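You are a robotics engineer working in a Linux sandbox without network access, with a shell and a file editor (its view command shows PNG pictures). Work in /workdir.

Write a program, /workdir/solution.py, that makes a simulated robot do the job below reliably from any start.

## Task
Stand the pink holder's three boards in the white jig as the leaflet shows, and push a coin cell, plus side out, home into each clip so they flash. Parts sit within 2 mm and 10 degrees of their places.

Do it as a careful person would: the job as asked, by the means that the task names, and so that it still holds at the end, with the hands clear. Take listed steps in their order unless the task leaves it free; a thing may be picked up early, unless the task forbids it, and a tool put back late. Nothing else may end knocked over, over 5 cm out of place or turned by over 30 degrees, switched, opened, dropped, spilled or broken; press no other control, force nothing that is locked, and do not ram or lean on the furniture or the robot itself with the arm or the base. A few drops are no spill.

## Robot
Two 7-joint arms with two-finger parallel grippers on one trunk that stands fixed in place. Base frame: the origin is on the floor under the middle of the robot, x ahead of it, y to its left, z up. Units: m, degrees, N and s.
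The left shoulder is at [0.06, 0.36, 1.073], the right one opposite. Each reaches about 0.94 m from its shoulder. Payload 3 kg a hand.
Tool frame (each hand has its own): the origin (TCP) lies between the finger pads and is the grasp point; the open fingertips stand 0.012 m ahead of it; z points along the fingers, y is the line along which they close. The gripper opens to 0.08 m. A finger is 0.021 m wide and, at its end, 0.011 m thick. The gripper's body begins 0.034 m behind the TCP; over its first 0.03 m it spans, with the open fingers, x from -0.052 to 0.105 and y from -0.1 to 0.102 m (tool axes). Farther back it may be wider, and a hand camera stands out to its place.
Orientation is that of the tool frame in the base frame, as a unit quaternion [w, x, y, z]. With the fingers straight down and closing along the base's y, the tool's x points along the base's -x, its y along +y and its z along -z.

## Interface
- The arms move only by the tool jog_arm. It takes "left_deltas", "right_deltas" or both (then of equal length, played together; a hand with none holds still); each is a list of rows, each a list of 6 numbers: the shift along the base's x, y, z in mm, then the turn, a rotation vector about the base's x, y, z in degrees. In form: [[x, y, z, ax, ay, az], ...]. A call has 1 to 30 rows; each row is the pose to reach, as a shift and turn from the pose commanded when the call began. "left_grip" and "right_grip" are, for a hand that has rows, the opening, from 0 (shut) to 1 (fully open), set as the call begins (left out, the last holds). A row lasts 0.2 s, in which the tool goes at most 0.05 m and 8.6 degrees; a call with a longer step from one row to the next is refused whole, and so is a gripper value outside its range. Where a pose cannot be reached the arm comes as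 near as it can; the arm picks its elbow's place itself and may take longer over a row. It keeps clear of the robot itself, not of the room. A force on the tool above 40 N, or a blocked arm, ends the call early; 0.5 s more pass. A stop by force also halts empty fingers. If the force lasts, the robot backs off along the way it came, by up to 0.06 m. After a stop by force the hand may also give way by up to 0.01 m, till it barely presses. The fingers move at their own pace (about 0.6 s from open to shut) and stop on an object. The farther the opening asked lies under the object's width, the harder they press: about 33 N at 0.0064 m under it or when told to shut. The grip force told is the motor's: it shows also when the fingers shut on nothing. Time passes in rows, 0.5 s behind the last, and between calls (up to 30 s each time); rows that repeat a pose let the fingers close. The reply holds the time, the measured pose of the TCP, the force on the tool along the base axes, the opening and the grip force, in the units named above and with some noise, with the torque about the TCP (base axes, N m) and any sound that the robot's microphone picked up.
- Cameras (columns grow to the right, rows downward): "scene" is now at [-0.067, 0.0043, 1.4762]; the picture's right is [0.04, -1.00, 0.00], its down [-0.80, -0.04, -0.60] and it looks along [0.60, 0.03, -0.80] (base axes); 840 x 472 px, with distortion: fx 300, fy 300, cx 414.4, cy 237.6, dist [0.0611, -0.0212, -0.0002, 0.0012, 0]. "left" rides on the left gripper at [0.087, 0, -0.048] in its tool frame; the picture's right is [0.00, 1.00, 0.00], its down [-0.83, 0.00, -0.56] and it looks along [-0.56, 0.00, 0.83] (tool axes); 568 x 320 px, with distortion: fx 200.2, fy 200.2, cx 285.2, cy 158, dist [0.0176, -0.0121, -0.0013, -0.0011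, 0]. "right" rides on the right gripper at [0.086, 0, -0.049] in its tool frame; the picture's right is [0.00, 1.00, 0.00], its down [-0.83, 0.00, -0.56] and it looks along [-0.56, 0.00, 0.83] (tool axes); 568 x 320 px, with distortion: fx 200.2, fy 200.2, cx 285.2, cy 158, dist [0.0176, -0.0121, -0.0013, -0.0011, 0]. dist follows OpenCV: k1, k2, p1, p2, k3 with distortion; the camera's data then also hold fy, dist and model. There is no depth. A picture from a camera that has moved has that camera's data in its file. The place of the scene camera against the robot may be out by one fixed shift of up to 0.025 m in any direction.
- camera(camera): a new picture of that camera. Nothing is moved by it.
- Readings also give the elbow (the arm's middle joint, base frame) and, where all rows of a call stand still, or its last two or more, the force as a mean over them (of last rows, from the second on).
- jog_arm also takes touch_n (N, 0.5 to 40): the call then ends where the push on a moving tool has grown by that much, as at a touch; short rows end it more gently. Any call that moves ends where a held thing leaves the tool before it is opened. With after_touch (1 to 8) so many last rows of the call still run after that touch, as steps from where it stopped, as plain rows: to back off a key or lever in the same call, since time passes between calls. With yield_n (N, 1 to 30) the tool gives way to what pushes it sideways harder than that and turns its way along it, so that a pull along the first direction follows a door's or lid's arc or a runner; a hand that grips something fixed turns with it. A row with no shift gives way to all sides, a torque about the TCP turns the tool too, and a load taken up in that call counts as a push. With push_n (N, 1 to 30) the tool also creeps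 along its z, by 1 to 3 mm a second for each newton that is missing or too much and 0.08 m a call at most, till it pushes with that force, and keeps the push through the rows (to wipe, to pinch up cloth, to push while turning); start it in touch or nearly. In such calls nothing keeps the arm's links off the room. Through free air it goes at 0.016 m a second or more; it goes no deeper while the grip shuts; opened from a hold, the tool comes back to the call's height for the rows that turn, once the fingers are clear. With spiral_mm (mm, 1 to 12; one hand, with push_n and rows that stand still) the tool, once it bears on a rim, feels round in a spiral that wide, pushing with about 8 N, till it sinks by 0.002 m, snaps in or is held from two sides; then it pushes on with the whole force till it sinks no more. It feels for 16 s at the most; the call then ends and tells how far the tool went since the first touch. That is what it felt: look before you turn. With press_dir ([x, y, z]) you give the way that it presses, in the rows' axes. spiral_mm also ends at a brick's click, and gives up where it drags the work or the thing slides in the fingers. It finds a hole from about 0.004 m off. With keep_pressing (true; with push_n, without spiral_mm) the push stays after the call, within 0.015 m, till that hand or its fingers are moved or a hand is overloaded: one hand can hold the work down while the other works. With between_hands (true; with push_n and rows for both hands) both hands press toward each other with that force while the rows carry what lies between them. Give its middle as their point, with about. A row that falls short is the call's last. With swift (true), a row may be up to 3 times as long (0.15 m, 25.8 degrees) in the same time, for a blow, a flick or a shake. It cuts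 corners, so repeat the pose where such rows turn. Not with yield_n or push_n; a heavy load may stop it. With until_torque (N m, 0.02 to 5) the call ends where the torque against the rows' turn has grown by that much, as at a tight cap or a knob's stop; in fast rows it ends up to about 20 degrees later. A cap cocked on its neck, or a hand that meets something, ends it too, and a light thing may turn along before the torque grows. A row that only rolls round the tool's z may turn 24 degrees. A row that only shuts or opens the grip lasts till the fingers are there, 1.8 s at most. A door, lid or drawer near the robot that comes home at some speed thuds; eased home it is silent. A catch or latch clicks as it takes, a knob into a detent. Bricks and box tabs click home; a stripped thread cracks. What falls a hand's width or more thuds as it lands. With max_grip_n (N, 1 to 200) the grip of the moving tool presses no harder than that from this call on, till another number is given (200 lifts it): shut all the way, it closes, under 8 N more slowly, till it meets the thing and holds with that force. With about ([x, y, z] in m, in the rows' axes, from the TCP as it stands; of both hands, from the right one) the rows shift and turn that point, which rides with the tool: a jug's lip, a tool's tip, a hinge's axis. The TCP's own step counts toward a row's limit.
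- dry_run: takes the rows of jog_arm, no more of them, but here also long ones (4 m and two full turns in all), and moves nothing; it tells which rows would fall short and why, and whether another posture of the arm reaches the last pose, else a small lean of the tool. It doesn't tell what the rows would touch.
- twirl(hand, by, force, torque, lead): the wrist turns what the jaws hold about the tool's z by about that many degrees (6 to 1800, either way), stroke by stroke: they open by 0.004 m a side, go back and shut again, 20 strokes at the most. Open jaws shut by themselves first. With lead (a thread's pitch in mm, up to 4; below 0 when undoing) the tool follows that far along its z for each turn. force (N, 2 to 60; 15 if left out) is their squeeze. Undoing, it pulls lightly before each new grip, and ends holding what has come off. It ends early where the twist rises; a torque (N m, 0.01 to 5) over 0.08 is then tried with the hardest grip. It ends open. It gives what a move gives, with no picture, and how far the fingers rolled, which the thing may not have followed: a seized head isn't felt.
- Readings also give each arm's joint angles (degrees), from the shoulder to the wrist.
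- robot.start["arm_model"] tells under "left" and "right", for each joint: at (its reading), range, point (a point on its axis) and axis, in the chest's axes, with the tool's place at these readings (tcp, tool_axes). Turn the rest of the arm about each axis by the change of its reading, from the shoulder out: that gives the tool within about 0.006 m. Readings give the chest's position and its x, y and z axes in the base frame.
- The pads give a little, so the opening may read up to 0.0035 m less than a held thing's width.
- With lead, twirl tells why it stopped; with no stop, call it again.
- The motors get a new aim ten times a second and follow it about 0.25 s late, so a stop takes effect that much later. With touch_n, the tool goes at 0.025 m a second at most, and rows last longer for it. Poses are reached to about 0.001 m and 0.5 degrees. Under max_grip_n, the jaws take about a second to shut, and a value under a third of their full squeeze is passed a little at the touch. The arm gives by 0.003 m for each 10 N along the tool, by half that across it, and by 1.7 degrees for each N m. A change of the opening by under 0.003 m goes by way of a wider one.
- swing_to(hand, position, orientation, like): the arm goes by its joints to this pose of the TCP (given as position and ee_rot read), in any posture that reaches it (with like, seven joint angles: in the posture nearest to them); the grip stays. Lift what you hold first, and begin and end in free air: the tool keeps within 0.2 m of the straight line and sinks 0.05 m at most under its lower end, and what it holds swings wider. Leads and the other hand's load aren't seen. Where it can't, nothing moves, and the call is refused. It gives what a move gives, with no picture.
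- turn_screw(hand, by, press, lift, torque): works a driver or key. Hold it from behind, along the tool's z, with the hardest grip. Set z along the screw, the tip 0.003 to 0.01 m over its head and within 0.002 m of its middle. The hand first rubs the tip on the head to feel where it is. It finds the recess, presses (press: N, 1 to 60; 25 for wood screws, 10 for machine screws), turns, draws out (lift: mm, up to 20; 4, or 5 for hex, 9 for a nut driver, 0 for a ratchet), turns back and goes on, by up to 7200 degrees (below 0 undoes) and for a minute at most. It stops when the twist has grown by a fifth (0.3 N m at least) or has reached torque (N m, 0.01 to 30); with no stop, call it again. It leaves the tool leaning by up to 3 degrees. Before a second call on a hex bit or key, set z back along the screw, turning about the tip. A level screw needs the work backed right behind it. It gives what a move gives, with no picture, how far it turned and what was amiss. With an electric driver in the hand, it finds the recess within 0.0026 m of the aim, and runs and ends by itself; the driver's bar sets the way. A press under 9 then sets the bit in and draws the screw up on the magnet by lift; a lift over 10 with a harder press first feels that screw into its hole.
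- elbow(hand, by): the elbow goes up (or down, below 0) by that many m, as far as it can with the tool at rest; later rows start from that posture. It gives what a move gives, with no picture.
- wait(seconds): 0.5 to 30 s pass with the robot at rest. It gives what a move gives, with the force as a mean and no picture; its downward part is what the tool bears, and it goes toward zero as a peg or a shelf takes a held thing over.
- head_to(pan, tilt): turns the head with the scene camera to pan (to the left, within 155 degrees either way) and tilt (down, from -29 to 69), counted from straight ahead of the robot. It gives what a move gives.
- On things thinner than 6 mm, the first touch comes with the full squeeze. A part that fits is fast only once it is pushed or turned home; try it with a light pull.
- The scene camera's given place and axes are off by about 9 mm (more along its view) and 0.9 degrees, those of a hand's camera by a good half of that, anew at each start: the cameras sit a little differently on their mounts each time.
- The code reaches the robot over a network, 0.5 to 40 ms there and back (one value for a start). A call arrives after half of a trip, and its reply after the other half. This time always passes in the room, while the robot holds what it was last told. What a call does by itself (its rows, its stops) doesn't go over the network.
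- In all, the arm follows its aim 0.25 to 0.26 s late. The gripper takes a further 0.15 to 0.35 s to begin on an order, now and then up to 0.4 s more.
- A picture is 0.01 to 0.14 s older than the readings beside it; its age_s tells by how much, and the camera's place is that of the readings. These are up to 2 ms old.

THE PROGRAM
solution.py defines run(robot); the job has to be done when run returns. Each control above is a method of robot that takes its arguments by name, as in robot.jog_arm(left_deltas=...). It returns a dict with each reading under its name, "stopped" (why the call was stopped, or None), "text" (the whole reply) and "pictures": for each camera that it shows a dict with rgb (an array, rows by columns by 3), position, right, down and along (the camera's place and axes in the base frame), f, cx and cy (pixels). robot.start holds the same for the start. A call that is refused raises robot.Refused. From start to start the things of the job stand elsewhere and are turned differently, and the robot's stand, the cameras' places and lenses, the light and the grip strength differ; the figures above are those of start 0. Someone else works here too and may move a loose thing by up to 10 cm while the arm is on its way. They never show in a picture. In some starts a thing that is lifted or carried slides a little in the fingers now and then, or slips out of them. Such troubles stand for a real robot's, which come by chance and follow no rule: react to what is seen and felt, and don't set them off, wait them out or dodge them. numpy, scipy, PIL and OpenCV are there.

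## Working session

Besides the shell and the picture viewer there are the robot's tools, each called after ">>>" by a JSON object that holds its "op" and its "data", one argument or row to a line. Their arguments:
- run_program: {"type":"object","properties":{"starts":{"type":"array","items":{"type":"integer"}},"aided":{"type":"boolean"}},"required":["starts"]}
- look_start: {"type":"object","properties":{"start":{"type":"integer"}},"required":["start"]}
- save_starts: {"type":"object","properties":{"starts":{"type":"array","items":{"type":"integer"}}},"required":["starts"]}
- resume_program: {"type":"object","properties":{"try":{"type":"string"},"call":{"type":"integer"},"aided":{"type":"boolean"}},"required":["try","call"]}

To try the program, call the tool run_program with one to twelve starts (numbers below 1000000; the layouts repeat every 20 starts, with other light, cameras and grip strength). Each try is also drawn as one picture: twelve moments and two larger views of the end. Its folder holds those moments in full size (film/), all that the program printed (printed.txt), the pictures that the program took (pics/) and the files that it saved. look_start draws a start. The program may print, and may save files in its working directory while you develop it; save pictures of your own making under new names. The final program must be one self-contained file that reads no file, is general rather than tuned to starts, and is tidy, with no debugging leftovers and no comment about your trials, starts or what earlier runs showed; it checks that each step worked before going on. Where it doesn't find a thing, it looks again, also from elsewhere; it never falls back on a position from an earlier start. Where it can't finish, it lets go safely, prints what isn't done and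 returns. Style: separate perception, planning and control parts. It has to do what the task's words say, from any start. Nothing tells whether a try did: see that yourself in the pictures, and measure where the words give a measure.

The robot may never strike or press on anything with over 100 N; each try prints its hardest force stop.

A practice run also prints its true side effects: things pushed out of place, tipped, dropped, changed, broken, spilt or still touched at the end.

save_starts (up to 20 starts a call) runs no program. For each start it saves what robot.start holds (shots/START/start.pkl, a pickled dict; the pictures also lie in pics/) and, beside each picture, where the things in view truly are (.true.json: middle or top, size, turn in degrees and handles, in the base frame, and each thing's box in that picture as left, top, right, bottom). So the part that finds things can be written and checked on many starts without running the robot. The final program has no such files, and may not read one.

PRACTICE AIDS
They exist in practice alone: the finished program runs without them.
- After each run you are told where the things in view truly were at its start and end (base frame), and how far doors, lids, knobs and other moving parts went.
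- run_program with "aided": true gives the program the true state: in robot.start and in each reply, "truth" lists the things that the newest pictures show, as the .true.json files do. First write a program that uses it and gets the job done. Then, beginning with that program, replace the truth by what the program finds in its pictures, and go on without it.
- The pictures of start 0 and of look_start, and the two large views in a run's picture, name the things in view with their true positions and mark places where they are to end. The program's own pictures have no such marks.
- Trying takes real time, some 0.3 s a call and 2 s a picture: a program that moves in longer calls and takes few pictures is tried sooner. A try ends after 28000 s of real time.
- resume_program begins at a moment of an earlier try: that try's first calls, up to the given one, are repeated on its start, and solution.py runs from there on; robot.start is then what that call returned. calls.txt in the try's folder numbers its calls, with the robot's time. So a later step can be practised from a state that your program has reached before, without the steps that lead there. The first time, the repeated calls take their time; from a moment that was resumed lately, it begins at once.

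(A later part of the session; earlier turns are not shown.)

```bash
cd /workdir && cat dev/p0_head.py dev/p1_see.py
```

```text
"""Stand three flasher boards in the try-out jig and push a coin cell home into each clip.

Lengths are in mm and angles in degrees, except where the robot's interface is called.
The file has four parts: the shapes of the things, perception, planning and control.
"""
from dataclasses import dataclass
from typing import Callable

import cv2
import numpy as np
from scipy.ndimage import gaussian_filter, map_coordinates
from scipy.optimize import least_squares
from scipy.spatial.transform import Rotation

X, Y, Z = np.eye(3)


def turn(axis, degrees):
    return Rotation.from_rotvec(np.multiply(axis, degrees), degrees=True).as_matrix()


class Trouble(Exception):
    """A step did not work."""


# ======================================================================================
# Shapes. A fixture's frame lies on the table under its middle, x away from the robot.
# ======================================================================================

USUAL_TABLE_HEIGHT = 750.0          # first guess only; the survey measures it

HOLDER_SIZE = (51.1, 279.9, 6.4)
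BOARD_POCKETS = (-35.0, -75.0, -115.0)
CELL_POCKETS = (115.0, 70.0, 25.0)
BOARD_POCKET_SIZE = (43.1, 14.8, 16.1)
CELL_POCKET_SIZE = (11.7, 28.3, 14.1)

JIG_SIZE = (47.4, 165.2, 14.4)
SLOTS = (56.0, 0.0, -56.0)
SLOT_NAMES = ('left', 'middle', 'right')
POST_SIZE = (9.9, 8.5, 25.5)
POSTS = tuple(slot + side * 18.7 for slot in SLOTS for side in (1, -1))

POCKETED_HEIGHT = 18.0              # middle of a board or cell in its pocket
STANDING_HEIGHT = 26.3              # middle of a board in its slot
STANDING_LEAN = 5.0                 # a standing board leans toward its clip by the slot's play
BOARD_LEFT, BOARD_TOP = 16.5, 10.3  # edges of a board, from its middle
CELL_HOME = np.array([-2.05, -0.4, 0.0])                    # in a standing board's frame
CLIP_MOUTH = np.array([0, -np.cos(np.radians(47)), np.sin(np.radians(47))])


def box(y, size, foot=0.0):
    """Lowest and highest corner of a box on a fixture's long axis; size ends with its top."""
    return np.array([[-size[0] / 2, y - size[1] / 2, foot], [size[0] / 2, y + size[1] / 2, size[2]]])


HOLDER_BOXES = ([box(0, HOLDER_SIZE)]
                + [box(y, BOARD_POCKET_SIZE, HOLDER_SIZE[2]) for y in BOARD_POCKETS]
                + [box(y, CELL_POCKET_SIZE, HOLDER_SIZE[2]) for y in CELL_POCKETS])
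HOLDER_CONTENTS = ([box(y, (34, 6, 29), 17) for y in BOARD_POCKETS]
                   + [box(y, (3, 20, 28), 15) for y in CELL_POCKETS])
JIG_BOXES = [box(0, JIG_SIZE)] + [box(y, POST_SIZE, JIG_SIZE[2]) for y in POSTS]


@dataclass
class Frame:
    origin: np.ndarray
    axes: np.ndarray

    @staticmethod
    def on_table(x, y, yaw, height):
        return Frame(np.array([x, y, height], float), turn(Z, yaw))

    def point(self, *local):
        return self.outward(np.array(local, float))

    def outward(self, points):
        return points @ self.axes.T + self.origin

    def inward(self, points):
        return (points - self.origin) @ self.axes

    def shifted(self, shift):
        return Frame(self.origin + shift, self.axes)


def standing(jig, slot, lean=STANDING_LEAN):
    """Frame of a board that stands in a slot: x out of its back, y to the left, z up its face."""
    return Frame(jig.point(-0.2, slot, STANDING_HEIGHT), jig.axes @ turn(Y, -lean))


# ======================================================================================
# Perception
# ======================================================================================

def white_balanced(rgb):
    """Takes the colour cast out: the brighter things in the room are grey or white."""
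    pixels = rgb.reshape(-1, 3)[::7]
    bright = pixels[pixels[:, 1] >= np.percentile(pixels[:, 1], 70)] + 1
    return rgb / np.median(bright / bright[:, 1:2], axis=0)


class View:
    """A picture with its camera. The mount is the camera's error: shift and turn, in its own axes."""

    def __init__(self, picture, mount=np.zeros(6)):
        self.rgb = white_balanced(gaussian_filter(picture['rgb'].astype(np.float32), (0.5, 0.5, 0)))
        self.told = Frame(1000 * np.array(picture['position'], float),
                          np.array([picture['right'], picture['down'], picture['along']], float).T)
        self.focal = np.array([picture['f'], picture.get('fy', picture['f'])], float)
        self.middle = np.array([picture['cx'], picture['cy']], float)
        self.dist = np.array(picture.get('dist', np.zeros(5)), float)
        self.remount(mount)

    def remount(self, mount):
        self.camera = Frame(self.told.outward(mount[:3]), self.told.axes @ turn(mount[3:], 1))
        return self

    def project(self, points):
        """Pixels of points; those outside the lens's field land far off the picture."""
        seen = self.camera.inward(np.asarray(points, float))
        x, y = np.moveaxis(seen[..., :2] / np.maximum(seen[..., 2:], 1e-3), -1, 0)
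        k1, k2, p1, p2, k3 = self.dist
        r = np.minimum(x * x + y * y, 4.0)
        gain = 1 + r * (k1 + r * (k2 + r * k3))
        bent = np.stack([x * gain + 2 * p1 * x * y + p2 * (r + 2 * x * x),
                         y * gain + 2 * p2 * x * y + p1 * (r + 2 * y * y)], -1)
        return np.where(r[..., None] < 4, bent * self.focal + self.middle, -1000.0)

    def on_level(self, pixels, height):
        """Where the rays of these pixels meet a level plane."""
        flat = (np.asarray(pixels, float).reshape(-1, 1, 2) - self.middle) / self.focal
        flat = cv2.undistortPoints(flat, np.eye(3), self.dist).reshape(-1, 2)
        rays = np.c_[flat, np.ones(len(flat))] @ self.camera.axes.T
        return self.camera.origin + rays * (height - self.camera.origin[2]) / np.minimum(rays[:, 2:], -1e-3)

    def holds(self, pixels, margin=4):
        size = np.array(self.rgb.shape[1::-1])
        return np.all((pixels >= margin) & (pixels < size - margin), -1)

    def colours(self, pixels):
        where = [pixels[..., 1], pixels[..., 0]]
        return np.stack([map_coordinates(self.rgb[..., c], where, order=3, mode='nearest')
                         for c in range(3)], -1)

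    def colours_at(self, points):
        return self.colours(self.project(points))


def is_pink(rgb):
    r, g, b = np.moveaxis(rgb, -1, 0)
    return (r > 1.2 * g + 3) & (r < 2.5 * g) & (b > 0.97 * g) & (r > 1.08 * b)


def is_blue(rgb):
    r, g, b = np.moveaxis(rgb, -1, 0)
    return (b > 1.45 * r + 6) & (b > 1.15 * g)


def find_holder(view, table):
    """x, y and yaw of the pink patch that has the holder's size, or None."""
    mask = cv2.morphologyEx(is_pink(view.rgb).astype(np.uint8), cv2.MORPH_CLOSE, np.ones((3, 3)))
    best, best_misfit = None, 1.0
    for outline in cv2.findContours(mask, cv2.RETR_EXTERNAL, cv2.CHAIN_APPROX_NONE)[0]:
        if len(outline) < 60 or not view.holds(outline, 1).all():
            continue
        points = view.on_level(outline, table + HOLDER_SIZE[2])[:, :2].astype(np.float32)
        middle, (width, length), yaw = cv2.minAreaRect(points)
        if width > length:
            width, length, yaw = length, width, yaw + 90
        misfit = max(abs(length / HOLDER_SIZE[1] - 1) / 0.12, abs(width / HOLDER_SIZE[0] - 1) / 0.5)
        if misfit < best_misfit:
            best, best_misfit = np.array([*middle, (yaw + 90) % 180 - 90]), misfit
    return best


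def blue_blobs(view):
    _, _, stats, middles = cv2.connectedComponentsWithStats(is_blue(view.rgb).astype(np.uint8))
    corner, size, area = stats[1:, :2], stats[1:, 2:4], stats[1:, 4]
    whole = view.holds(corner, 1) & view.holds(corner + size, 1)
    return middles[1:][whole & (area > 20)]


def post_middles(jig):
    return jig.outward(np.array([[0, y, (JIG_SIZE[2] + POST_SIZE[2]) / 2] for y in POSTS]))


def find_jig(view, table):
    """x, y and yaw of the row of six blue posts, or None."""
    blobs = blue_blobs(view)
    if len(blobs) < len(POSTS):
        return None
    points = view.on_level(blobs, table + (JIG_SIZE[2] + POST_SIZE[2]) / 2)[:, :2]
    span = POSTS[0] - POSTS[-1]
    best, best_misfit = None, 1.0
    for left in points:
        for right in points[points[:, 1] < left[1]]:
            row = (left + right) / 2 + np.outer(POSTS, left - right) / span
            off = np.linalg.norm(row[:, None] - points, axis=2).min(1).max()
            misfit = max(off / 4.0, abs(np.linalg.norm(left - right) / span - 1) / 0.1)
            if misfit < best_misfit:
                yaw = np.degrees(np.arctan2(right[0] - left[0], left[1] - right[1]))
                best, best_misfit = np.array([*(left + right) / 2, yaw]), misfit
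    return best


def match_posts(view, jig):
    """Numbers and pixels of the posts in a view whose camera may be some mm out."""
    blobs, posts = blue_blobs(view), post_middles(jig)
    best = np.zeros(0, int), np.zeros((0, 2))
    if len(blobs) == 0:
        return best
    points = view.on_level(blobs, posts[0, 2])
    shifts = (points[:, None] - posts).reshape(-1, 3)
    for shift in sorted(shifts[np.linalg.norm(shifts, axis=1) < 30], key=np.linalg.norm):
        off = np.linalg.norm((posts + shift)[:, None] - points, axis=2)
        found = np.flatnonzero(off.min(1) < 7)
        if len(found) > max(3, len(best[0])):
            best = found, blobs[off.argmin(1)[found]]
    return best


def edge_samples(boxes):
    """Points on the top and upright edges of boxes, with the edge's direction at each."""
    points, directions = [], []
    for low, high in boxes:
        size = high - low
        for axis in range(3):
            count = int(np.clip(size[axis] / 2.5, 3, 24))
            inset = 0.2 if count < 6 else 0.08
            for corner in np.ndindex(2, 2, 2):
                if corner[axis] == 0 and (axis == 2 or corner[2] == 1):
                    part = np.tile(np.array(corner, float), (count, 1))
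                    part[:, axis] = np.linspace(inset, 1 - inset, count)
                    points.append(low + size * part)
                    directions.append(np.tile(np.eye(3)[axis], (count, 1)))
    return np.vstack(points), np.vstack(directions)


def unhidden(eye, points, boxes):
    free = np.ones(len(points), bool)
    rays = points - eye + 1e-9
    for low, high in boxes:
        a, b = (low + 0.05 - eye) / rays, (high - 0.05 - eye) / rays
        enter, leave = np.minimum(a, b).max(1), np.maximum(a, b).min(1)
        free &= ~((enter < leave) & (enter < 1) & (leave > 0))
    return free


@dataclass
class Edges:
    points: np.ndarray      # in the fixture's frame
    pixels: np.ndarray      # where they were found
    normals: np.ndarray
    weights: np.ndarray
    sought: int             # points looked for, found or not


def measure_edges(view, frame, boxes, contents, reach):
    """Finds a fixture's edges within some pixels of where they are expected."""
    points, directions = edge_samples(boxes)
    pixels = view.project(frame.outward(points))
    along = view.project(frame.outward(points + directions)) - pixels
    length = np.linalg.norm(along, axis=1)
    below_fingers = pixels[:, 1] < view.middle[1] + 45
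    use = (view.holds(pixels) & below_fingers & (length > 0.2)
           & unhidden(frame.inward(view.camera.origin), points, boxes + contents))
    points, pixels = points[use], pixels[use]
    normals = along[use][:, ::-1] * [-1, 1] / length[use, None]
    steps = np.arange(-reach - 0.5, reach + 0.51, 0.25)
    profile = view.colours(pixels[:, None] + normals[:, None] * steps[:, None])
    contrast = np.linalg.norm(profile[:, 4:] - profile[:, :-4], axis=-1)
    peak = contrast.argmax(1)
    inner = np.clip(peak, 1, contrast.shape[1] - 2)
    before, at, after = (contrast[np.arange(len(peak)), inner + k] for k in (-1, 0, 1))
    offset = steps[inner + 2] + 0.125 * (before - after) / (before - 2 * at + after - 1e-9)
    good = (peak == inner) & (at > 8)
    found = pixels + normals * offset[:, None]
    return Edges(points[good], found[good], normals[good], np.minimum(at[good] / 30, 1), len(points))


def edge_errors(view, frame, edges):
    return ((view.project(frame.outward(edges.points)) - edges.pixels) * edges.normals).sum(1)


def edge_support(views, mount, frame, boxes, contents):
    """The share of a fixture's visible edge points that the pictures show where they should be."""
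    edges = [measure_edges(view.remount(mount), frame, boxes, contents, 3) for view in views]
    hits = sum((abs(edge_errors(view, frame, found)) < 0.5).sum() for view, found in zip(views, edges))
    log('support', hits, sum(found.sought for found in edges), hits / sum(found.sought for found in edges))  #DEV
    return hits / max(sum(found.sought for found in edges), 500)


@dataclass
class Site:
    """The hand camera's mount and the places of the two fixtures."""
    mount: np.ndarray
    holder: Frame
    jig: Frame

    @staticmethod
    def of(numbers):
        table = numbers[12]
        return Site(numbers[:6], Frame.on_table(*numbers[6:9], table), Frame.on_table(*numbers[9:12], table))

    def fixtures(self):
        return (self.holder, HOLDER_BOXES, HOLDER_CONTENTS), (self.jig, JIG_BOXES, [])


def fit_site(views, holder, jig, table):
    """Fits mount, holder, jig and table height to views from all round; the first is an overview."""
    numbers = np.r_[np.zeros(6), holder, jig, table]
    matches = [match_posts(view, Site.of(numbers).jig) for view in views]
    if sum(len(found) > 0 for found, _ in matches) < 4:
        raise Trouble('the jig shows in too few pictures')

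    def post_errors(trial):
        site = Site.of(trial)
        posts = post_middles(site.jig)
        errors = [(view.remount(site.mount).project(posts[found]) - pixels).ravel()
                  for view, (found, pixels) in zip(views, matches)]
        return np.concatenate(errors + [trial[3:6], trial[6:9] - holder])

    numbers = least_squares(post_errors, numbers, loss='soft_l1').x
    holder = find_holder(views[0].remount(numbers[:6]), numbers[12])
    if holder is None:
        raise Trouble('the holder does not show in the overview')
    numbers[6:9] = holder

    for reach in (5, 3, 2, 1.5, 1.25):
        site = Site.of(numbers)
        edges = [[measure_edges(view.remount(site.mount), *fixture, reach) for fixture in site.fixtures()]
                 for view in views]

        def all_edge_errors(trial):
            site = Site.of(trial)
            return np.concatenate([edge_errors(view.remount(site.mount), frame, found) * found.weights
                                   for view, both in zip(views, edges)
                                   for frame, found in zip((site.holder, site.jig), both)])

        fit = least_squares(all_edge_errors, numbers, loss='cauchy', f_scale=max(0.3, reach / 5), max_nfev=15)
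        numbers = fit.x
    site = Site.of(numbers)
    site.fit = fit  #DEV
    if min(edge_support(views, site.mount, *fixture) for fixture in site.fixtures()) < 0.45:
        raise Trouble('holder and jig do not fit the pictures')
    return site
```

```bash
cd /workdir && cat dev/p2_parts.py dev/p3_plan.py
```

```text
def patch(view, frame, xs, ys, zs):
    """Colours on a grid of points in a frame."""
    return view.colours_at(frame.outward(np.stack(np.meshgrid(xs, ys, zs, indexing='ij'), -1)))


def pinkness(colours):
    return np.median(np.log(np.maximum(colours[..., 0], 1) / np.maximum(colours[..., 1], 1)))


def shows_clip(view, holder, pocket, side):
    """The steel clip mirrors the holder, so it looks pink and the board beside it does not."""
    heights = POCKETED_HEIGHT + np.linspace(2.5, 6, 4)
    clip = pinkness(patch(view, holder, np.linspace(-5, 5, 7), pocket + side * 3.6, heights))
    board = pinkness(patch(view, holder, [-14.5, -13.5, 13.5, 14.5], pocket - side * 0.3, heights + 1.5))
    plate = pinkness(patch(view, holder, [-23.5, 23.5], pocket + np.linspace(-8, 8, 5), HOLDER_SIZE[2]))
    log('clip', pocket, side, clip, board, plate)  #DEV
    return plate - board > 0.1 and clip - board > 0.55 * (plate - board)


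def shows_plus(view, holder, pocket, side):
    """Looks for the stamped cross: four arms that are darker than the metal between them."""
    rays, radii = np.radians(np.arange(0, 360, 45)), np.tile([1.2, 2.1], 4)
    play = np.linspace(-1, 1, 7)
    best = 0.0
    for spin in np.radians(np.arange(-40, 41, 8)):
        star = np.c_[np.zeros(8), radii * np.cos(rays + spin), radii * np.sin(rays + spin)]
        middles = np.stack(np.meshgrid(side * 1.6, pocket - 4.7 * np.sin(spin) + play,
                                       POCKETED_HEIGHT + 4.7 * np.cos(spin) + play), -1).reshape(-1, 1, 3)
        grey = view.colours_at(holder.outward(middles + star)).sum(-1)
        arms, between = grey[:, ::2], grey[:, 1::2]
        contrast = (np.minimum(between, np.roll(between, 1, 1)) - arms).min(1) / between.mean(1)
        best = max(best, contrast.max())
    log('plus', pocket, side, best)  #DEV
    return best > 0.1


def is_seated(view, board):
    """The board's top edge, dark against the jig, lies at the height of a seated board on both sides."""
    heights = np.arange(5, 16, 0.25)
    for side in (-1, 1):
        grey = patch(view, board, 0, side * np.linspace(4, 13, 10), heights)[0].mean((0, 2))
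        rise = grey[6:] / grey[:-6] - 1
        log('edge', heights[rise.argmax() + 3], rise.max())  #DEV
        if rise.max() < 0.15 or abs(heights[rise.argmax() + 3] - BOARD_TOP) > 1.7:
            return False
    return True


def lamp_red(view, board):
    """How red the place of a standing board's lamp is."""
    return patch(view, board, np.linspace(2, 5, 4), np.linspace(-17, -11, 7), np.linspace(-3, 5, 9))[..., 0].mean()

# ======================================================================================
# Planning: poses of the tool
# ======================================================================================

FINGERS_DOWN = np.diag([-1.0, 1.0, -1.0])
FINGERTIP, FINGER_WIDTH = 11.8, 21.0
GRIP = 15.0             # height of the TCP over the middle of a board or cell that it holds
LIFT = 37.0             # takes a part clear of its neighbours and of the jig
SAFE_HEIGHT = 290.0     # over the table; clears all that stands on it
SETTING_LEAN = 7.0      # keeps the gripper's body off the leaflet behind the jig
PINCH_LEVEL = 4.0       # the fingertip that backs a board ends this far over the board's middle


def tool(frame, point, yaw=0.0, pitch=0.0, roll=0.0):
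    """Fingers down at a point of a frame; at yaw 0 they close along its y, the camera on the near side."""
    return Frame(frame.point(*point), frame.axes @ turn(X, roll) @ turn(Y, pitch) @ turn(Z, yaw) @ FINGERS_DOWN)


def drawn_back(pose, distance):
    return Frame(pose.point(0, 0, -distance), pose.axes)


def parking_pose(holder):
    """For the left hand, out of the right one's way."""
    return Frame(np.array([420, holder.origin[1] + 500, holder.origin[2] + SAFE_HEIGHT + 40]), FINGERS_DOWN)


def high_poses(holder):
    return [tool(holder, (x, y, SAFE_HEIGHT)) for x, y in ((40, 0), (-10, -80), (40, 80))]


def overview_poses(holder):
    return [tool(holder, point) for point in ((35, 0, 180), (25, -25, 160), (25, 25, 200))]


def survey_poses(holder):
    """Views from all round, so that an error of the camera's mount shows as such."""
    return [tool(holder, (65, 0, 105)),
            tool(holder, (40, 0, 100), pitch=25),
            tool(holder, (30, 0, 100), pitch=-25),
            tool(holder, (45, 40, 100), yaw=-90),
            tool(holder, (50, 30, 110), roll=22),
            tool(holder, (50, -30, 110), roll=-22),
            tool(holder, (28, 0, 105), yaw=180),
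            tool(holder, (45, -40, 100), yaw=90)]


def board_face_poses(holder, pocket):
    """The sides of a pocketed board (along y), each with a pose that shows it."""
    return [(side, tool(holder, (0, pocket + side * off, 65), yaw=-90 * side))
            for off in (-10, 10) for side in (-1, 1)]


def cell_face_poses(holder, pocket):
    """The sides of a pocketed cell (along x), each with a pose that shows it."""
    return [(side, tool(holder, (side * 10, pocket + off, 55), yaw=90 + 90 * side, pitch=15 * side))
            for off in (0, 25) for side in (-1, 1)]


def board_grip_pose(holder, pocket, clip_side):
    """The grip that has the clip toward the robot once the hand is at yaw 90."""
    return tool(holder, (0, pocket, POCKETED_HEIGHT + GRIP), yaw=90 - 90 * clip_side)


def cell_grip_pose(holder, pocket, plus_side):
    """The grip that has the plus side toward the robot once the hand is at yaw 90."""
    return tool(holder, (0, pocket, POCKETED_HEIGHT + GRIP), yaw=-90 * plus_side)


def board_set_pose(jig, slot, height, shift=0.0):
    """The held board this far over its seat, and shifted this far away from the robot."""
    return tool(standing(jig, slot, SETTING_LEAN), (shift - 1.0, 0, GRIP - 0.5 + height), yaw=90)


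def cell_feed_pose(board, way, clearance):
    """The held cell this far out along the clip's mouth, and this far off the board's face."""
    middle = CELL_HOME + way * CLIP_MOUTH + 0.3 * np.cross(CLIP_MOUTH, X) - clearance * X
    return drawn_back(tool(board, middle, yaw=90, pitch=-1), GRIP)


def pinch_pose(board, gap, right_level, standoff):
    """The left finger backs the board's left edge while the right one bears on the cell's rim.

    The hand is yawed so that the right finger passes the standoff in front of the board's
    middle plane, and rolled so that its tip is at right_level.
    """
    roll = -np.degrees(np.arcsin((right_level - PINCH_LEVEL) / gap))
    across, closing, ahead = (turn(X, roll) @ turn(Z, -12) @ FINGERS_DOWN).T
    left_tip = np.array([0, BOARD_LEFT - 1, PINCH_LEVEL])
    right_corner = left_tip - closing * gap - across * FINGER_WIDTH / 2
    point = left_tip - closing * gap / 2 - ahead * FINGERTIP
    return tool(board, point - across * (standoff + right_corner[0]) / across[0], yaw=-12, roll=roll)


def stroke_start_level(gap):
    """Where the right fingertip meets the rim of a cell that leaves this gap between the fingers."""
    return np.clip(1.5 * (gap - 25.7) + 3, 3, 7)


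def seat_check_poses(jig, slot):
    return [tool(jig, (22, slot, 88), pitch=-10), tool(jig, (15, slot + 15, 90), pitch=-10)]


def lamp_check_pose(jig):
    """The lamps are on the boards' backs."""
    return tool(jig, (-65, 0, 80), yaw=180)
```

```bash
cd /workdir && cat dev/p4_act.py dev/p9_dev.py
```

```text
# ======================================================================================
# Control
# ======================================================================================

FULL_GRIP = 200
PINCH_GRIP = 5
OPEN = 80.0
HOME_GAP = 26.2         # between the pinching fingers when a cell is home


class Hand:
    """One arm, driven to poses in the base frame."""

    def __init__(self, robot, side):
        self.robot, self.side, self.reply = robot, side, robot.start
        self.aim = self.pose
        self.mount = np.zeros(6)

    def reading(self, name):
        return np.array(self.reply[f'{self.side}_{name}'], float)

    @property
    def pose(self):
        return Frame(1000 * self.reading('position'), Rotation.from_quat(np.roll(self.reading('ee_rot'), -1)).as_matrix())

    @property
    def gap(self):
        return 1000 * float(self.reading('finger_gap'))

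    @property
    def force(self):
        return self.reading('mean force' if f'{self.side}_mean force' in self.reply else 'ft_force')

    def move(self, goal=None, gap=None, step=40.0, hold=0, **limits):
        """Goes straight to a pose and stays for some rows. False if the robot stopped on the way."""
        goal = goal or self.aim
        while True:
            way = np.r_[goal.origin - self.aim.origin,
                        Rotation.from_matrix(goal.axes @ self.aim.axes.T).as_rotvec(degrees=True)]
            needed = int(np.ceil(max(np.linalg.norm(way[:3]) / step, np.linalg.norm(way[3:]) / 8, 1)))
            rows = np.outer(np.arange(1, min(needed, 30 - hold) + 1) / needed, way)
            orders = {f'{self.side}_deltas': rows.tolist() + [rows[-1].tolist()] * hold}
            if gap is not None:
                orders[f'{self.side}_grip'] = min(gap / OPEN, 1.0)
            self.reply = self.robot.jog_arm(**orders, **limits)
            if self.reply['stopped']:
                log('stopped', self.reply['stopped'], self.force)  #DEV
                self.aim = self.pose
                return False
            self.aim = Frame(self.aim.origin + rows[-1, :3], turn(rows[-1, 3:], 1) @ self.aim.axes)
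            if len(rows) == needed:
                return True

    def carry(self, goal, **options):
        """A move that nothing should stop."""
        if not self.move(goal, **options):
            raise Trouble(self.reply['stopped'].split(';')[0])

    def travel(self, goal, gap=None, hold=0):
        """A long move through free air. Wide turns of the wrist go by the middle of its range."""
        middle = turn(Z, 45) @ FINGERS_DOWN
        start, end = (Rotation.from_matrix(pose.axes @ middle.T).as_rotvec(degrees=True)[2]
                      for pose in (self.aim, goal))
        if abs(end - start) > 150:
            self.carry(Frame((self.aim.origin + goal.origin) / 2, middle), gap=gap)
        self.carry(goal, gap=gap, hold=hold)

    def settle(self, goal, step=5.0, tolerance=0.5):
        """Goes to a pose and takes out the error that friction in the joints leaves."""
        for _ in range(5):
            self.carry(goal, step=step, hold=1)
            error = self.pose.origin - goal.origin
            if abs(error).max() < tolerance:
                return
            self.aim = self.aim.shifted(0.55 * np.clip(error, -2, 2))

    def shut(self, force=FULL_GRIP):
        self.move(gap=0, hold=8, max_grip_n=force)

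    def open(self, gap):
        for _ in range(3):
            self.move(gap=gap, hold=4)
            if self.gap > gap - 1.5:
                return
        raise Trouble('the fingers do not open')

    def look(self, pose=None):
        if pose is not None:
            self.travel(pose, gap=OPEN, hold=2)
        return View(self.robot.camera(camera=self.side)['pictures'][self.side], self.mount)


# ---- Finding the work

def scene_views(robot):
    yield View(robot.start['pictures']['scene'])
    for pan, tilt in ((0, 55), (25, 50), (-25, 50), (0, 35), (50, 45), (-50, 45)):
        robot.head_to(pan=pan, tilt=tilt)
        yield View(robot.camera(camera='scene')['pictures']['scene'])


def search_holder(robot, hand, idle):
    """Rough place of the holder: seen from the head, then confirmed by the hand from high up."""
    for view in scene_views(robot):
        found = find_holder(view, USUAL_TABLE_HEIGHT)
        if found is None or not (200 < found[0] < 650 and -450 < found[1] < 300):
            continue
        rough = Frame.on_table(*found, USUAL_TABLE_HEIGHT)
        idle.travel(parking_pose(rough))
        for pose in high_poses(rough):
            closer = find_holder(hand.look(pose), USUAL_TABLE_HEIGHT)
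            log('rough', found, closer)  #DEV
            if closer is not None and np.linalg.norm((closer - found)[:2]) < 70:
                return Frame.on_table(*closer, USUAL_TABLE_HEIGHT)
    raise Trouble('the holder is nowhere to be seen within reach')


def survey(hand, rough):
    """Measures holder, jig and the hand camera's mount."""
    table = rough.origin[2]
    problem = Trouble('holder and jig do not show together')
    for pose in overview_poses(rough):
        overview = hand.look(pose)
        holder, jig = find_holder(overview, table), find_jig(overview, table)
        log('overview', holder, jig)  #DEV
        if holder is None or jig is None or np.linalg.norm(holder[:2] - rough.origin[:2]) > 30:
            continue
        views = [hand.look(pose) for pose in survey_poses(Frame.on_table(*holder, table))]
        try:
            return fit_site([overview] + views, holder, jig, table)
        except Trouble as trouble:
            problem = trouble
    raise problem


# ---- Taking parts from the holder

@dataclass
class Kind:
    """How to see which way round a part lies in its pocket, and how to hold it."""
    face_poses: Callable
    shows_mark: Callable
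    grip_pose: Callable
    opening: float
    held_gaps: tuple

    def fits(self, gap):
        return self.held_gaps[0] < gap < self.held_gaps[1]


BOARD = Kind(board_face_poses, shows_clip, board_grip_pose, 16.0, (3.5, 7.5))
CELL = Kind(cell_face_poses, shows_plus, cell_grip_pose, 12.0, (0.8, 3.5))


def find_grip(hand, holder, pocket, kind):
    for side, pose in kind.face_poses(holder, pocket):
        if kind.shows_mark(hand.look(pose), holder, pocket, side):
            return kind.grip_pose(holder, pocket, side)
    raise Trouble('it does not show in its pocket')


def take(hand, grip, kind):
    hand.travel(drawn_back(grip, LIFT), gap=kind.opening)
    hand.settle(grip, step=10)
    hand.shut()
    inhand(hand, 'grip')  #DEV
    if not kind.fits(hand.gap):
        hand.open(kind.opening)
        raise Trouble('the fingers did not get hold of it')
    hand.carry(drawn_back(grip, LIFT), step=10, hold=1)
    if not kind.fits(hand.gap):
        raise Trouble('it slipped from the fingers')


def back_out(hand, grip, kind):
    """Rises clear. A part that is still held goes back into its pocket, which sets it straight."""
    hand.move(drawn_back(hand.aim, 25), step=5, hold=1)
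    if kind.fits(hand.gap):
        hand.travel(drawn_back(grip, LIFT))
        hand.settle(drawn_back(grip, 18))
        hand.move(drawn_back(grip, 2), step=2, touch_n=5)
        hand.open(kind.opening)
        hand.move(drawn_back(grip, LIFT), step=10)


def transfer(hand, holder, pocket, kind, deliver):
    """Takes a part from its pocket and delivers it, starting afresh after a mishap."""
    mishaps = []
    while len(mishaps) < 3:
        try:
            grip = find_grip(hand, holder, pocket, kind)
        except Trouble as trouble:
            mishaps.append(trouble)
            break
        try:
            take(hand, grip, kind)
            deliver()
            return
        except Trouble as trouble:
            log('mishap', trouble)  #DEV
            mishaps.append(trouble)
            back_out(hand, grip, kind)
    raise Trouble('; then '.join(map(str, mishaps)))


# ---- Standing a board

def seen_seated(hand, jig, slot):
    return any(is_seated(hand.look(pose), standing(jig, slot)) for pose in seat_check_poses(jig, slot))


def enter_slot(hand, jig, slot):
    """Feels for the grooves with the board's lower edge; gives the shift at which it went in."""
    for shift in (0.0, -0.9, 0.9, -1.8, 1.8):
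        hand.settle(board_set_pose(jig, slot, 15, shift))
        inhand(hand, 'over')  #DEV
        hand.carry(board_set_pose(jig, slot, 7.5, shift), step=1.5, hold=3)
        log('down', shift, hand.pose.origin - hand.aim.origin, hand.force)  #DEV
        if hand.force[2] < 4:
            return shift
    raise Trouble('it does not go into the slot')


def set_board(hand, jig, slot):
    # The last stretch is slow: the leaflet may have been put within the gripper's sweep.
    hand.travel(board_set_pose(jig, slot, 26, -35))
    hand.carry(board_set_pose(jig, slot, 26), step=5)
    shift = enter_slot(hand, jig, slot)
    hand.carry(board_set_pose(jig, slot, 3.5, shift), step=1.5, hold=3)
    log('deep', hand.pose.origin - hand.aim.origin, hand.force)  #DEV
    if not BOARD.fits(hand.gap):
        raise Trouble('it slipped from the fingers')
    hand.open(BOARD.opening)
    hand.carry(board_set_pose(jig, slot, 26), step=10)
    seated = seen_seated(hand, jig, slot)
    placed(hand, standing(jig, slot), 'stood')  #DEV
    if not seated:
        hand.travel(board_set_pose(jig, slot, 30), gap=BOARD.opening)
        hand.move(board_set_pose(jig, slot, 3), step=3, hold=1)
        hand.shut()
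        raise Trouble('it did not sit down in the slot')


# ---- Fitting a cell

def feed_cell(hand, board):
    """Lays the cell against the board's face, slides it into the clip's mouth and leaves it there."""
    hand.travel(cell_feed_pose(board, 38, 3))
    hand.settle(cell_feed_pose(board, 22, 3))
    inhand(hand, 'over')  #DEV
    if not CELL.fits(hand.gap):
        raise Trouble('it slipped from the fingers')
    hand.carry(cell_feed_pose(board, 22, -0.4), hold=1)
    hand.carry(cell_feed_pose(board, 17, -0.4), step=1)
    for clearance in (0.7, 1.6, -0.6, -1.4, 0.7):
        hand.carry(cell_feed_pose(board, 14, clearance), step=1, hold=3)
        short = (hand.pose.origin - hand.aim.origin) @ board.axes @ CLIP_MOUTH
        push = hand.force @ board.axes @ CLIP_MOUTH
        log('in', clearance, short, push)  #DEV
        if short < 2 or push < 3:
            break
    else:
        hand.carry(cell_feed_pose(board, 24, 1), step=2)
        raise Trouble("it does not go into the clip's mouth")
    if clearance != 0.7:
        hand.carry(cell_feed_pose(board, 14, 0.7), hold=1)
    hand.open(8)
    hand.carry(drawn_back(hand.aim, 22), step=5)


def press_cell(hand, board, standoff):
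    """Works the cell home in strokes: pinch it against the board, then roll the finger down its rim.

    The gap between the fingers tells how far the cell still stands out.
    """
    gap = 31.0
    hand.travel(drawn_back(pinch_pose(board, gap, stroke_start_level(gap), standoff), 35), gap=43)
    placed(hand, board, 'rest')  #DEV
    for _ in range(10):
        hand.settle(pinch_pose(board, gap, stroke_start_level(gap), standoff), tolerance=0.7)
        hand.shut(PINCH_GRIP)
        pinched = hand.gap
        if pinched > HOME_GAP - 1:
            hand.move(pinch_pose(board, pinched - 1.5, -0.5, standoff), step=0.5, hold=2)
        gap = hand.gap
        log('stroke', pinched, gap, hand.force)  #DEV
        hand.open(max(gap, HOME_GAP) + 7)
        if pinched < HOME_GAP and gap < HOME_GAP + 0.4:
            break
    hand.carry(drawn_back(hand.aim, 40), step=10)
    placed(hand, board, 'home')  #DEV


def seen_flashing(hand, jig, slots):
    """Those of the slots whose board is seen both lit and dark."""
    view, levels = hand.look(lamp_check_pose(jig)), []
    for pause in (0.5, 0.7, 0.5, 0.9, 0.6, 0.5, 0.8, 0.5, 1.1, 0.6, 0.5, None):
        levels.append([lamp_red(view, standing(jig, slot)) for slot in slots])
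        blinks = np.ptp(levels, axis=0) > 0.25 * np.max(levels, axis=0)
        if blinks.all() or pause is None:
            break
        hand.robot.wait(seconds=pause)
        view = hand.look()
    log('lamps', np.array(levels).T)  #DEV
    return [slot for slot, blink in zip(slots, blinks) if blink]


def make_flash(hand, jig, slot):
    for standoff in (1.4, 0.6, 2.2):
        press_cell(hand, standing(jig, slot), standoff)
        if seen_flashing(hand, jig, [slot]):
            return
    raise Trouble('the board does not flash')


# ---- The job

def work(robot, hand, undone):
    """Does the job, striking from undone what has been seen to be done and noting why the rest is not."""
    site = survey(hand, search_holder(robot, hand, Hand(robot, 'left')))
    hand.mount = site.mount
    keep(site)  #DEV
    holder, jig = site.holder, site.jig

    for name, pocket, slot in zip(SLOT_NAMES, BOARD_POCKETS, SLOTS):
        try:
            transfer(hand, holder, pocket, BOARD, lambda: set_board(hand, jig, slot))
            del undone[f'{name} board']
        except Trouble as trouble:
            undone[f'{name} board'] = trouble

    for name, pocket, slot in zip(SLOT_NAMES, CELL_POCKETS, SLOTS):
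        try:
            if f'{name} board' in undone:
                raise Trouble('its board does not stand')
            transfer(hand, holder, pocket, CELL, lambda: feed_cell(hand, standing(jig, slot)))
            make_flash(hand, jig, slot)
            del undone[f'{name} cell']
        except Trouble as trouble:
            undone[f'{name} cell'] = trouble

    flashing = seen_flashing(hand, jig, SLOTS)
    for name, slot in zip(SLOT_NAMES, SLOTS):
        if slot not in flashing:
            undone.setdefault(f'{name} cell', 'its board does not flash at the end')
        if not seen_seated(hand, jig, slot):
            undone.setdefault(f'{name} board', 'it is not seated at the end')


def retire(hand):
    """Lets go and rises clear of the work."""
    if hand.gap < 8:
        hand.move(hand.aim.shifted(-60 * Z), step=3, touch_n=4)
        hand.move(gap=16, hold=4)
    rise = USUAL_TABLE_HEIGHT + SAFE_HEIGHT - hand.aim.origin[2]
    hand.move(hand.aim.shifted(max(rise, 0) * np.array([-0.2, 0, 1])))


def run(robot):
    robot = spy(robot)  #DEV
    hand = Hand(robot, 'right')
    undone = {f'{name} {part}': 'not begun' for part in ('board', 'cell') for name in SLOT_NAMES}
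    try:
        work(robot, hand, undone)
    except (Trouble, robot.Refused) as trouble:
        print(f'Stopped: {trouble}.')
    retire(hand)
    for part, reason in undone.items():
        print(f'Not done: {part} ({reason}).')
    if not undone:
        print('Done: three boards stand in the jig and flash.')
import pickle
np.set_printoptions(precision=2, suppress=True, linewidth=200)
_S = {'n': 0, 'log': None, 'robot': None}
def log(*a):
    line = ' '.join(('%.2f' % x) if isinstance(x, (float, np.floating)) else str(x).replace('\n', '') for x in a)
    with open('log.txt', 'a') as f: f.write('[%d p%d] %s\n' % (_S.get('calls', 0), _S['n'], line))
class spy:
    def __init__(self, robot): self.r = robot; self.start = robot.start; _S['robot'] = self; self.last = robot.start; self.truth = []
    def camera(self, camera):
        r = self.r.camera(camera=camera); _S['calls'] = _S.get('calls', 0) + 1
        pic = dict(r['pictures'][camera]); self.truth = pic['truth'] = r.get('truth', [])
        for k in ('right_position', 'right_ee_rot', 'right_finger_gap'): pic[k] = self.last.get(k)
        _S['n'] += 1; pickle.dump(pic, open('p%d.pkl' % _S['n'], 'wb')); return r
    def __getattr__(self, name):
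        def call(**k):
            self.last = getattr(self.r, name)(**k); _S['calls'] = _S.get('calls', 0) + 1
            ex = [x for x in self.last['text'].split('\n') if x and not x.startswith(('left', 'right', 'chest', 'head', 'time', 'stops')) and 'as much as was asked' not in x]
            if ex: log('!!', ex)
            return self.last
        if name == 'Refused': return self.r.Refused
        return call
def keep(site):
    np.save('site.npy', site.fit.x); log('site', site.fit.x)
def _parts():
    return [t for t in _S['robot'].truth or [] if t['name'] in ('flasher board', 'fresh coin cell')]
def inhand(hand, tag):
    if 'truth' not in _S['robot'].start: return log(tag, 'gap', hand.gap)
    hand.look(); T = _parts(); P = hand.pose
    if not T: return log(tag, 'nothing', hand.gap)
    t = min(T, key=lambda t: np.linalg.norm(1000 * np.array(t['centre']) - P.origin))
    log(tag, t['name'][-5:], P.inward(1000 * np.array(t['centre'])).round(1), t['yaw'], t['tilt'], round(1000 * (t['foot_top_z'][1] - t['foot_top_z'][0])), 'gap', hand.gap)
def placed(hand, board, tag):
    if 'truth' not in _S['robot'].start: return
    hand.look(); out = []
    for t in _parts():
        c = board.inward(1000 * np.array(t['centre']))
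        if np.linalg.norm(c) < 28:
            if 'cell' in t['name']: c = c - CELL_HOME; c = np.array([c @ CLIP_MOUTH, c @ np.cross(CLIP_MOUTH, X), -c[0]])
            out.append((t['name'][-5:], c.round(1).tolist(), t['tilt']))
    log(tag, out)
```

```bash
cd /workdir && for d in runs/051_*; do echo == $d; grep -E ' (in|stroke|home|mishap|edge|lamps|stopped|rest|down|deep) |!!' $d/log.txt | cut -c1-190; done | head -230
```

```text
== runs/051_start12
[37 p13] down 0.00 [0.26 0.02 0.86] [-0.17 -0.15 -0.23]
[38 p13] deep [0.28 0.02 3.23] [-2.01 -2.97  5.42]
[42 p14] edge 9.75 1.39
[42 p14] edge 9.75 1.14
[59 p19] down 0.00 [-0.04  0.22  0.76] [-0.27  0.1   0.07]
[60 p19] deep [-0.43 -0.08  0.53] [ 0.04 -0.11  0.07]
[64 p20] edge 10.25 1.19
[64 p20] edge 10.25 1.16
[77 p24] down 0.00 [-0.15  0.12 -0.24] [ 1.06 -0.11 -0.2 ]
[78 p24] deep [-0.54 -0.08  0.23] [ 1.37 -0.15 -0.19]
[82 p25] edge 10.00 1.32
[82 p25] edge 9.75 1.31
[102 p29] in 0.70 0.16 -0.20
[106 p30] rest [('board', [-1.4, 0.4, 0.1], 95), (' cell', [10.1, -0.4, -0.2], 95)]
[109 p30] stroke 30.40 29.90 [-1.01 -0.25  6.88]
[113 p30] stroke 29.40 29.00 [-1.84 -0.87  5.42]
[117 p30] stroke 27.40 27.20 [-1.16 -1.76  6.39]
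[121 p30] stroke 25.60 26.20 [-0.98 -3.41  6.47]
[124 p31] home [('board', [-1.4, -0.6, 0.1], 95), (' cell', [1.0, 0.7, 0.3], 95)]
[129 p33] lamps [[ 65.51 114.05]]
[144 p36] in 0.70 -0.26 0.02
[148 p37] rest [('board', [-1.5, 0.4, 0.1], 95), (' cell', [10.2, -0.3, 0.9], 97)]
[151 p37] stroke 30.10 30.10 [-0.87 -1.28  5.37]
[155 p37] stroke 29.40 29.10 [-1.91 -1.55  5.52]
[159 p37] stroke 27.90 27.30 [-1.6  -1.35  6.06]
[163 p37] stroke 26.00 26.80 [-2.53 -3.14  7.83]
[166 p37] stroke 24.50 24.50 [-0.51  1.42  1.82]
[169 p38] home [('board', [-1.5, -0.6, 0.1], 95), (' cell', [-0.4, 0.7, 0.5], 95)]
[174 p40] lamps [[ 51.26 131.56]]
[191 p43] in 0.70 0.07 -0.12
[195 p44] rest [('board', [-1.6, 0.4, 0.1], 95), (' cell', [8.7, -0.3, 0.1], 96)]
[198 p44] stroke 29.60 29.20 [-0.89 -0.72  5.87]
[203 p44] stroke 28.50 28.50 [-1.6  -0.66  6.7 ]
[207 p44] stroke 27.30 27.00 [-1.87 -1.06  6.82]
[210 p44] stroke 25.10 25.10 [1.12 1.6  0.48]
[213 p45] home [('board', [-1.6, -0.6, 0.1], 95), (' cell', [1.0, 0.7, 0.5], 95)]
[236 p56] lamps [[122.62 136.28 135.63 143.36 126.88 130.41 124.67 125.08 124.87 129.03  30.14]]
[244 p60] lamps [[110.72 115.8  115.62  62.31] [121.73 126.01 127.59  49.68] [124.45 129.81 128.85  28.76]]
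[247 p61] edge 10.00 1.34
[247 p61] edge 10.00 1.33
[249 p62] edge 9.75 1.13
[249 p62] edge 9.75 1.21
[251 p63] edge 9.75 1.18
[251 p63] edge 9.75 1.18
== runs/051_start19
[41 p13] down 0.00 [0.16 2.   1.83] [-3.46 -0.81  4.44]
[46 p14] down -0.90 [ 0.35 -0.1   0.24] [-0.65 -0.27  0.13]
[47 p14] deep [-0.13 -0.1  -0.39] [-0.44  0.19  0.11]
[51 p15] edge 9.75 1.24
[51 p15] edge 9.75 1.24
[69 p20] down 0.00 [-0.04  0.7   1.83] [-2.91 -0.4   3.71]
[70 p20] deep [-0.63  0.6   0.4 ] [-2.98  0.23  0.31]
[74 p21] edge 10.25 1.13
[74 p21] edge 10.25 1.09
[87 p25] down 0.00 [-0.25 -1.   -0.67] [-0.9  -0.14 -0.27]
[88 p25] deep [-0.53  0.   -0.2 ] [-4.12 -0.34  0.8 ]
[92 p26] edge 9.75 1.08
[92 p26] edge 9.75 1.12
[112 p30] in 0.70 0.47 -0.03
[116 p31] rest [('board', [-2.1, 1.0, -0.1], 95), (' cell', [9.7, 1.4, 1.4], 97)]
[120 p31] stroke 29.90 29.60 [-1.39  2.82  3.26]
[125 p31] stroke 29.50 28.80 [-1.16  1.12  8.12]
[130 p31] stroke 27.50 27.40 [-1.34 -0.66  6.93]
[135 p31] stroke 25.70 26.30 [-3.78 -1.81  6.96]
[138 p32] home [('board', [-2.1, 1.0, -0.1], 95), (' cell', [-0.9, 1.0, 1.1], 95)]
[149 p37] lamps [[116.77 128.89 123.1  129.14  86.1 ]]
[169 p40] in 0.70 1.03 -0.15
[173 p41] rest [('board', [-2.1, 1.0, -0.1], 95), (' cell', [9.7, 0.0, 1.5], 97)]
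[178 p41] stroke 29.70 29.20 [-1.   -0.66  8.44]
[183 p41] stroke 28.00 27.60 [-0.92  0.49  6.44]
[188 p41] stroke 26.30 26.60 [-3.79 -1.75  8.29]
[191 p41] stroke 25.20 25.20 [0.46 3.04 1.27]
[194 p42] home [('board', [-2.1, 0.0, -0.1], 95), (' cell', [0.5, 1.0, 1.0], 95)]
[199 p44] lamps [[ 57.33 114.34]]
[216 p47] in 0.70 -0.00 0.15
[220 p48] rest [('board', [-2.1, 1.0, -0.1], 95), (' cell', [10.3, 0.6, 0.4], 96)]
[224 p48] stroke 30.30 29.40 [-0.11 -0.08  5.75]
[230 p48] stroke 28.90 28.20 [-1.8   0.05  6.21]
[234 p48] stroke 24.70 24.70 [0.87 3.18 1.  ]
[237 p49] home [('board', [-2.1, 0.0, -0.1], 94), (' cell', [0.4, 0.9, -0.0], 94)]
[248 p54] lamps [[115.94 130.3  125.35 122.32  30.12]]
[256 p58] lamps [[124.05 130.93 126.39  84.08] [109.94 115.34 112.1   57.2 ] [114.51 120.18 117.87  31.61]]
[259 p59] edge 9.75 1.02
[259 p59] edge 9.75 1.04
[261 p60] edge 10.00 0.79
[261 p60] edge 9.75 0.84
[263 p61] edge 10.25 1.08
[263 p61] edge 10.00 1.00
== runs/051_start20
[39 p13] down 0.00 [-1.08  0.25 -0.18] [0.4  0.14 0.03]
[40 p13] deep [-0.86 -0.25 -0.51] [-0.07 -0.25  0.51]
[44 p14] edge 10.50 1.72
[44 p14] edge 10.50 1.78
[64 p19] down 0.00 [-0.12 -0.45 -0.28] [-2.27 -0.04 -0.15]
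[65 p19] deep [-0.81  0.15 -0.21] [-3.05 -0.14  0.32]
[69 p20] edge 10.00 1.10
[69 p20] edge 9.75 1.02
[86 p24] down 0.00 [ 0.03  0.05 -0.48] [-0.19 -0.29  0.09]
[87 p24] deep [-0.46  0.45 -0.11] [-0.7   2.32  0.74]
[91 p25] edge 10.25 1.35
[91 p25] edge 10.25 1.23
[109 p29] in 0.70 -0.30 -0.21
[113 p30] rest [('board', [-2.0, 0.7, -0.3], 92), (' cell', [9.6, -0.4, 0.3], 94)]
[117 p30] stroke 29.70 29.00 [-0.92  0.77  4.68]
[122 p30] stroke 28.50 28.00 [-2.55 -1.45  5.45]
[128 p30] stroke 26.60 26.30 [-1.37 -1.67  6.38]
[134 p30] stroke 25.40 26.10 [-2.31 -2.31  8.94]
[137 p31] home [('board', [-2.0, -0.3, -0.3], 95), (' cell', [-0.9, 0.7, 0.9], 95)]
[144 p34] lamps [[ 96.87  97.05 135.48]]
[162 p37] in 0.70 0.44 0.29
[166 p38] rest [('board', [-1.9, 0.7, -0.3], 95), (' cell', [9.7, -0.3, 1.3], 97)]
[171 p38] stroke 29.80 29.30 [-1.87 -0.45  5.92]
[177 p38] stroke 28.70 28.20 [-3.95 -1.62  5.3 ]
[182 p38] stroke 26.80 26.60 [-1.91  0.11  5.45]
[187 p38] stroke 25.10 25.10 [0.39 0.59 0.03]
[190 p39] home [('board', [-1.9, -0.3, -0.3], 95), (' cell', [0.5, 0.6, 0.8], 95)]
[197 p42] lamps [[123.13 115.58  59.98]]
[219 p45] in 0.70 0.70 0.10
[223 p46] rest [('board', [-1.9, 0.7, -0.3], 95), (' cell', [8.9, 0.3, 0.2], 97)]
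[227 p46] stroke 29.70 29.40 [-1.27 -0.13  6.34]
[233 p46] stroke 28.00 28.10 [2.38 2.45 3.25]
[240 p46] stroke 25.20 25.20 [-0.16  1.73  0.92]
[243 p47] home [('board', [-1.9, -0.3, -0.3], 95), (' cell', [1.2, -0.1, 0.7], 95)]
[248 p49] lamps [[109.64  33.73]]
[256 p53] lamps [[125.18 132.31 143.26 101.14] [105.91 111.96 119.89  66.97] [104.87 110.66 118.85  35.65]]
[259 p54] edge 9.50 1.44
[259 p54] edge 9.75 1.63
[261 p55] edge 9.75 1.60
[261 p55] edge 9.75 1.79
[263 p56] edge 9.75 1.58
[263 p56] edge 9.75 1.34
== runs/051_start22
[36 p13] down 0.00 [-0.46  0.13  0.65] [-0.75 -0.21  1.91]
[37 p13] deep [ 0.15  0.63 -0.78] [-3.24  0.48  1.46]
[41 p14] edge 10.25 0.68
[41 p14] edge 10.00 0.76
[65 p19] down 0.00 [ 0.33 -0.17  0.35] [-2.8   0.01  0.62]
[66 p19] deep [0.04 0.03 0.02] [-2.7  -0.05 -0.09]
[70 p20] edge 10.25 0.46
[70 p20] edge 10.00 0.60
[88 p24] down 0.00 [-0.39 -0.47  0.35] [ 0.17  0.07 -0.06]
[89 p24] deep [-0.27  0.43  1.12] [0.61 0.19 0.19]
[93 p25] edge 10.50 0.67
[93 p25] edge 10.25 0.70
[113 p29] in 0.70 0.02 0.07
[117 p30] rest [('board', [-1.4, 1.0, -0.2], 95), (' cell', [10.3, 0.6, 0.6], 97)]
[121 p30] stroke 30.40 29.50 [-0.28  2.63  5.3 ]
[125 p30] stroke 28.40 28.00 [-1.57 -0.27  7.29]
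[128 p30] stroke 24.60 24.60 [1.37 4.52 1.54]
[131 p31] home [('board', [-1.4, 0.0, -0.2], 95), (' cell', [1.0, 0.2, 0.2], 95)]
[142 p36] lamps [[117.48 122.59 116.98 118.83  66.76]]
[160 p39] in 0.70 0.11 0.46
[164 p40] rest [('board', [-1.4, 1.0, -0.2], 95), (' cell', [10.3, 0.6, 0.6], 97)]
[169 p40] stroke 29.40 29.30 [-0.97 -0.24  9.37]
[175 p40] stroke 28.00 27.90 [-1.93 -2.88  7.77]
[178 p40] stroke 24.30 24.30 [0.36 3.36 1.14]
[181 p41] home [('board', [-1.4, 0.0, -0.2], 95), (' cell', [0.3, 0.9, 0.2], 95)]
[186 p43] lamps [[96.43 44.01]]
[203 p46] in 0.70 0.04 -0.20
[207 p47] rest [('board', [-1.4, 0.0, -0.2], 95), (' cell', [10.3, 0.6, 0.6], 97)]
[210 p47] stroke 30.00 29.50 [-1.   -1.54  3.6 ]
[215 p47] stroke 28.30 27.60 [-4.04  0.22  9.69]
[219 p47] stroke 26.40 26.40 [-0.99 -0.76  8.38]
[224 p47] stroke 25.20 25.20 [0.   2.11 1.74]
[227 p48] home [('board', [-1.4, 0.0, -0.2], 95), (' cell', [0.3, 0.9, 0.2], 95)]
[238 p53] lamps [[ 26.06  28.4   25.26  26.44 125.2 ]]
[242 p55] lamps [[ 64.38 123.69] [ 47.87 120.02] [ 27.28 130.84]]
[245 p56] edge 10.00 0.58
[245 p56] edge 10.00 0.52
[247 p57] edge 9.75 0.84
[247 p57] edge 10.00 0.79
[249 p58] edge 10.00 0.93
[249 p58] edge 10.00 0.83
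== runs/051_start24
[39 p13] down 0.00 [-0.42 -0.53  0.17] [ 0.31 -0.01  0.  ]
[40 p13] deep [-0.91  0.27  0.44] [0.43 0.34 0.97]
[44 p14] edge 10.00 0.50
[44 p14] edge 10.00 0.60
[63 p19] down 0.00 [-0.46 -0.43  0.27] [ 0.19  0.12 -0.05]
[64 p19] deep [-0.55  0.47  0.14] [0.47 0.1  0.26]
[68 p20] edge 10.25 0.41
[68 p20] edge 10.00 0.52
[86 p24] down 0.00 [-0.5  -1.23  0.17] [ 0.99  0.31 -0.04]
[87 p24] deep [-0.19 -0.33 -0.26] [-2.72  0.41  0.25]
[91 p25] edge 10.25 0.41
[91 p25] edge 10.00 0.45
[109 p29] in 0.70 -0.76 -0.16
[113 p30] rest [('board', [-1.5, 1.1, -0.6], 93), (' cell', [9.2, -0.4, -0.2], 93)]
[116 p30] stroke 29.80 29.40 [-0.26  2.38  4.01]
[121 p30] stroke 28.90 28.70 [-2.07  0.56  5.74]
[126 p30] stroke 26.40 26.50 [-2.09 -1.46  6.05]
[129 p30] stroke 25.10 25.10 [0.26 1.97 1.53]
[132 p31] home [('board', [-1.5, 0.1, -0.6], 95), (' cell', [-0.7, -0.0, 0.4], 95)]
[147 p38] lamps [[172.4  181.11 172.45 196.   188.49 190.24 134.11]]
[163 p41] in 0.70 -0.30 0.18
[167 p42] rest [('board', [-1.5, 1.1, -0.6], 95), (' cell', [10.0, 0.4, 0.7], 97)]
[171 p42] stroke 30.30 30.00 [-1.17 -0.47  6.14]
[175 p42] stroke 29.60 29.50 [-0.42 -0.26  5.19]
[179 p42] stroke 28.30 28.20 [-1.39 -0.22  5.46]
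[183 p42] stroke 26.50 26.80 [-1.99 -1.08  6.64]
[186 p42] stroke 24.80 24.80 [0.22 2.43 1.37]
[189 p43] home [('board', [-1.5, 0.1, -0.6], 95), (' cell', [0.0, 0.7, 0.4], 95)]
[200 p48] lamps [[166.08 155.31 173.87 165.96 100.56]]
[221 p51] in 0.70 1.42 -0.36
[225 p52] rest [('board', [-1.5, 1.1, -0.6], 95), (' cell', [7.8, -0.3, -0.0], 96)]
[228 p52] stroke 29.80 29.70 [-0.9   0.11  3.25]
[233 p52] stroke 29.60 28.60 [-3.52 -0.16  5.26]
[237 p52] stroke 26.30 26.50 [-3.16 -3.01 10.3 ]
[240 p52] stroke 24.30 24.30 [-0.36  1.95  2.09]
[243 p53] home [('board', [-1.5, 0.1, -0.6], 95), (' cell', [-1.4, 0.7, 0.5], 95)]
[252 p57] lamps [[162.59 155.62 156.15  47.84]]
[264 p63] lamps [[189.68 195.46 192.34 148.32 181.22 142.27] [163.53 168.92 163.79 107.17 156.3  101.9 ] [160.73 165.6  161.99  53.64 153.52  51.19]]
[267 p64] edge 9.75 0.55
[267 p64] edge 9.75 0.57
[269 p65] edge 10.25 0.53
[269 p65] edge 10.00 0.55
[271 p66] edge 9.75 0.57
[271 p66] edge 9.75 0.51
== runs/051_start25
[44 p14] down 0.00 [-0.69 -0.93  0.83] [ 0.56 -0.03 -0.09]
[45 p14] deep [-0.78  0.17  0.4 ] [1.43 0.51 0.05]
[49 p15] edge 9.75 2.55
[49 p15] edge 9.75 2.64
[67 p20] down 0.00 [ 0.11 -0.63  0.33] [ 0.17 -0.23 -0.1 ]
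[68 p20] deep [-0.48 -0.43  1.2 ] [-1.12  2.33  0.69]
[72 p21] edge 10.00 1.82
[72 p21] edge 10.00 1.84
[91 p25] down 0.00 [ 0.11 -0.53 -1.17] [-0.42  0.15 -0.14]
[92 p25] deep [-0.38 -0.33  0.9 ] [-2.66 -0.25  0.42]
```

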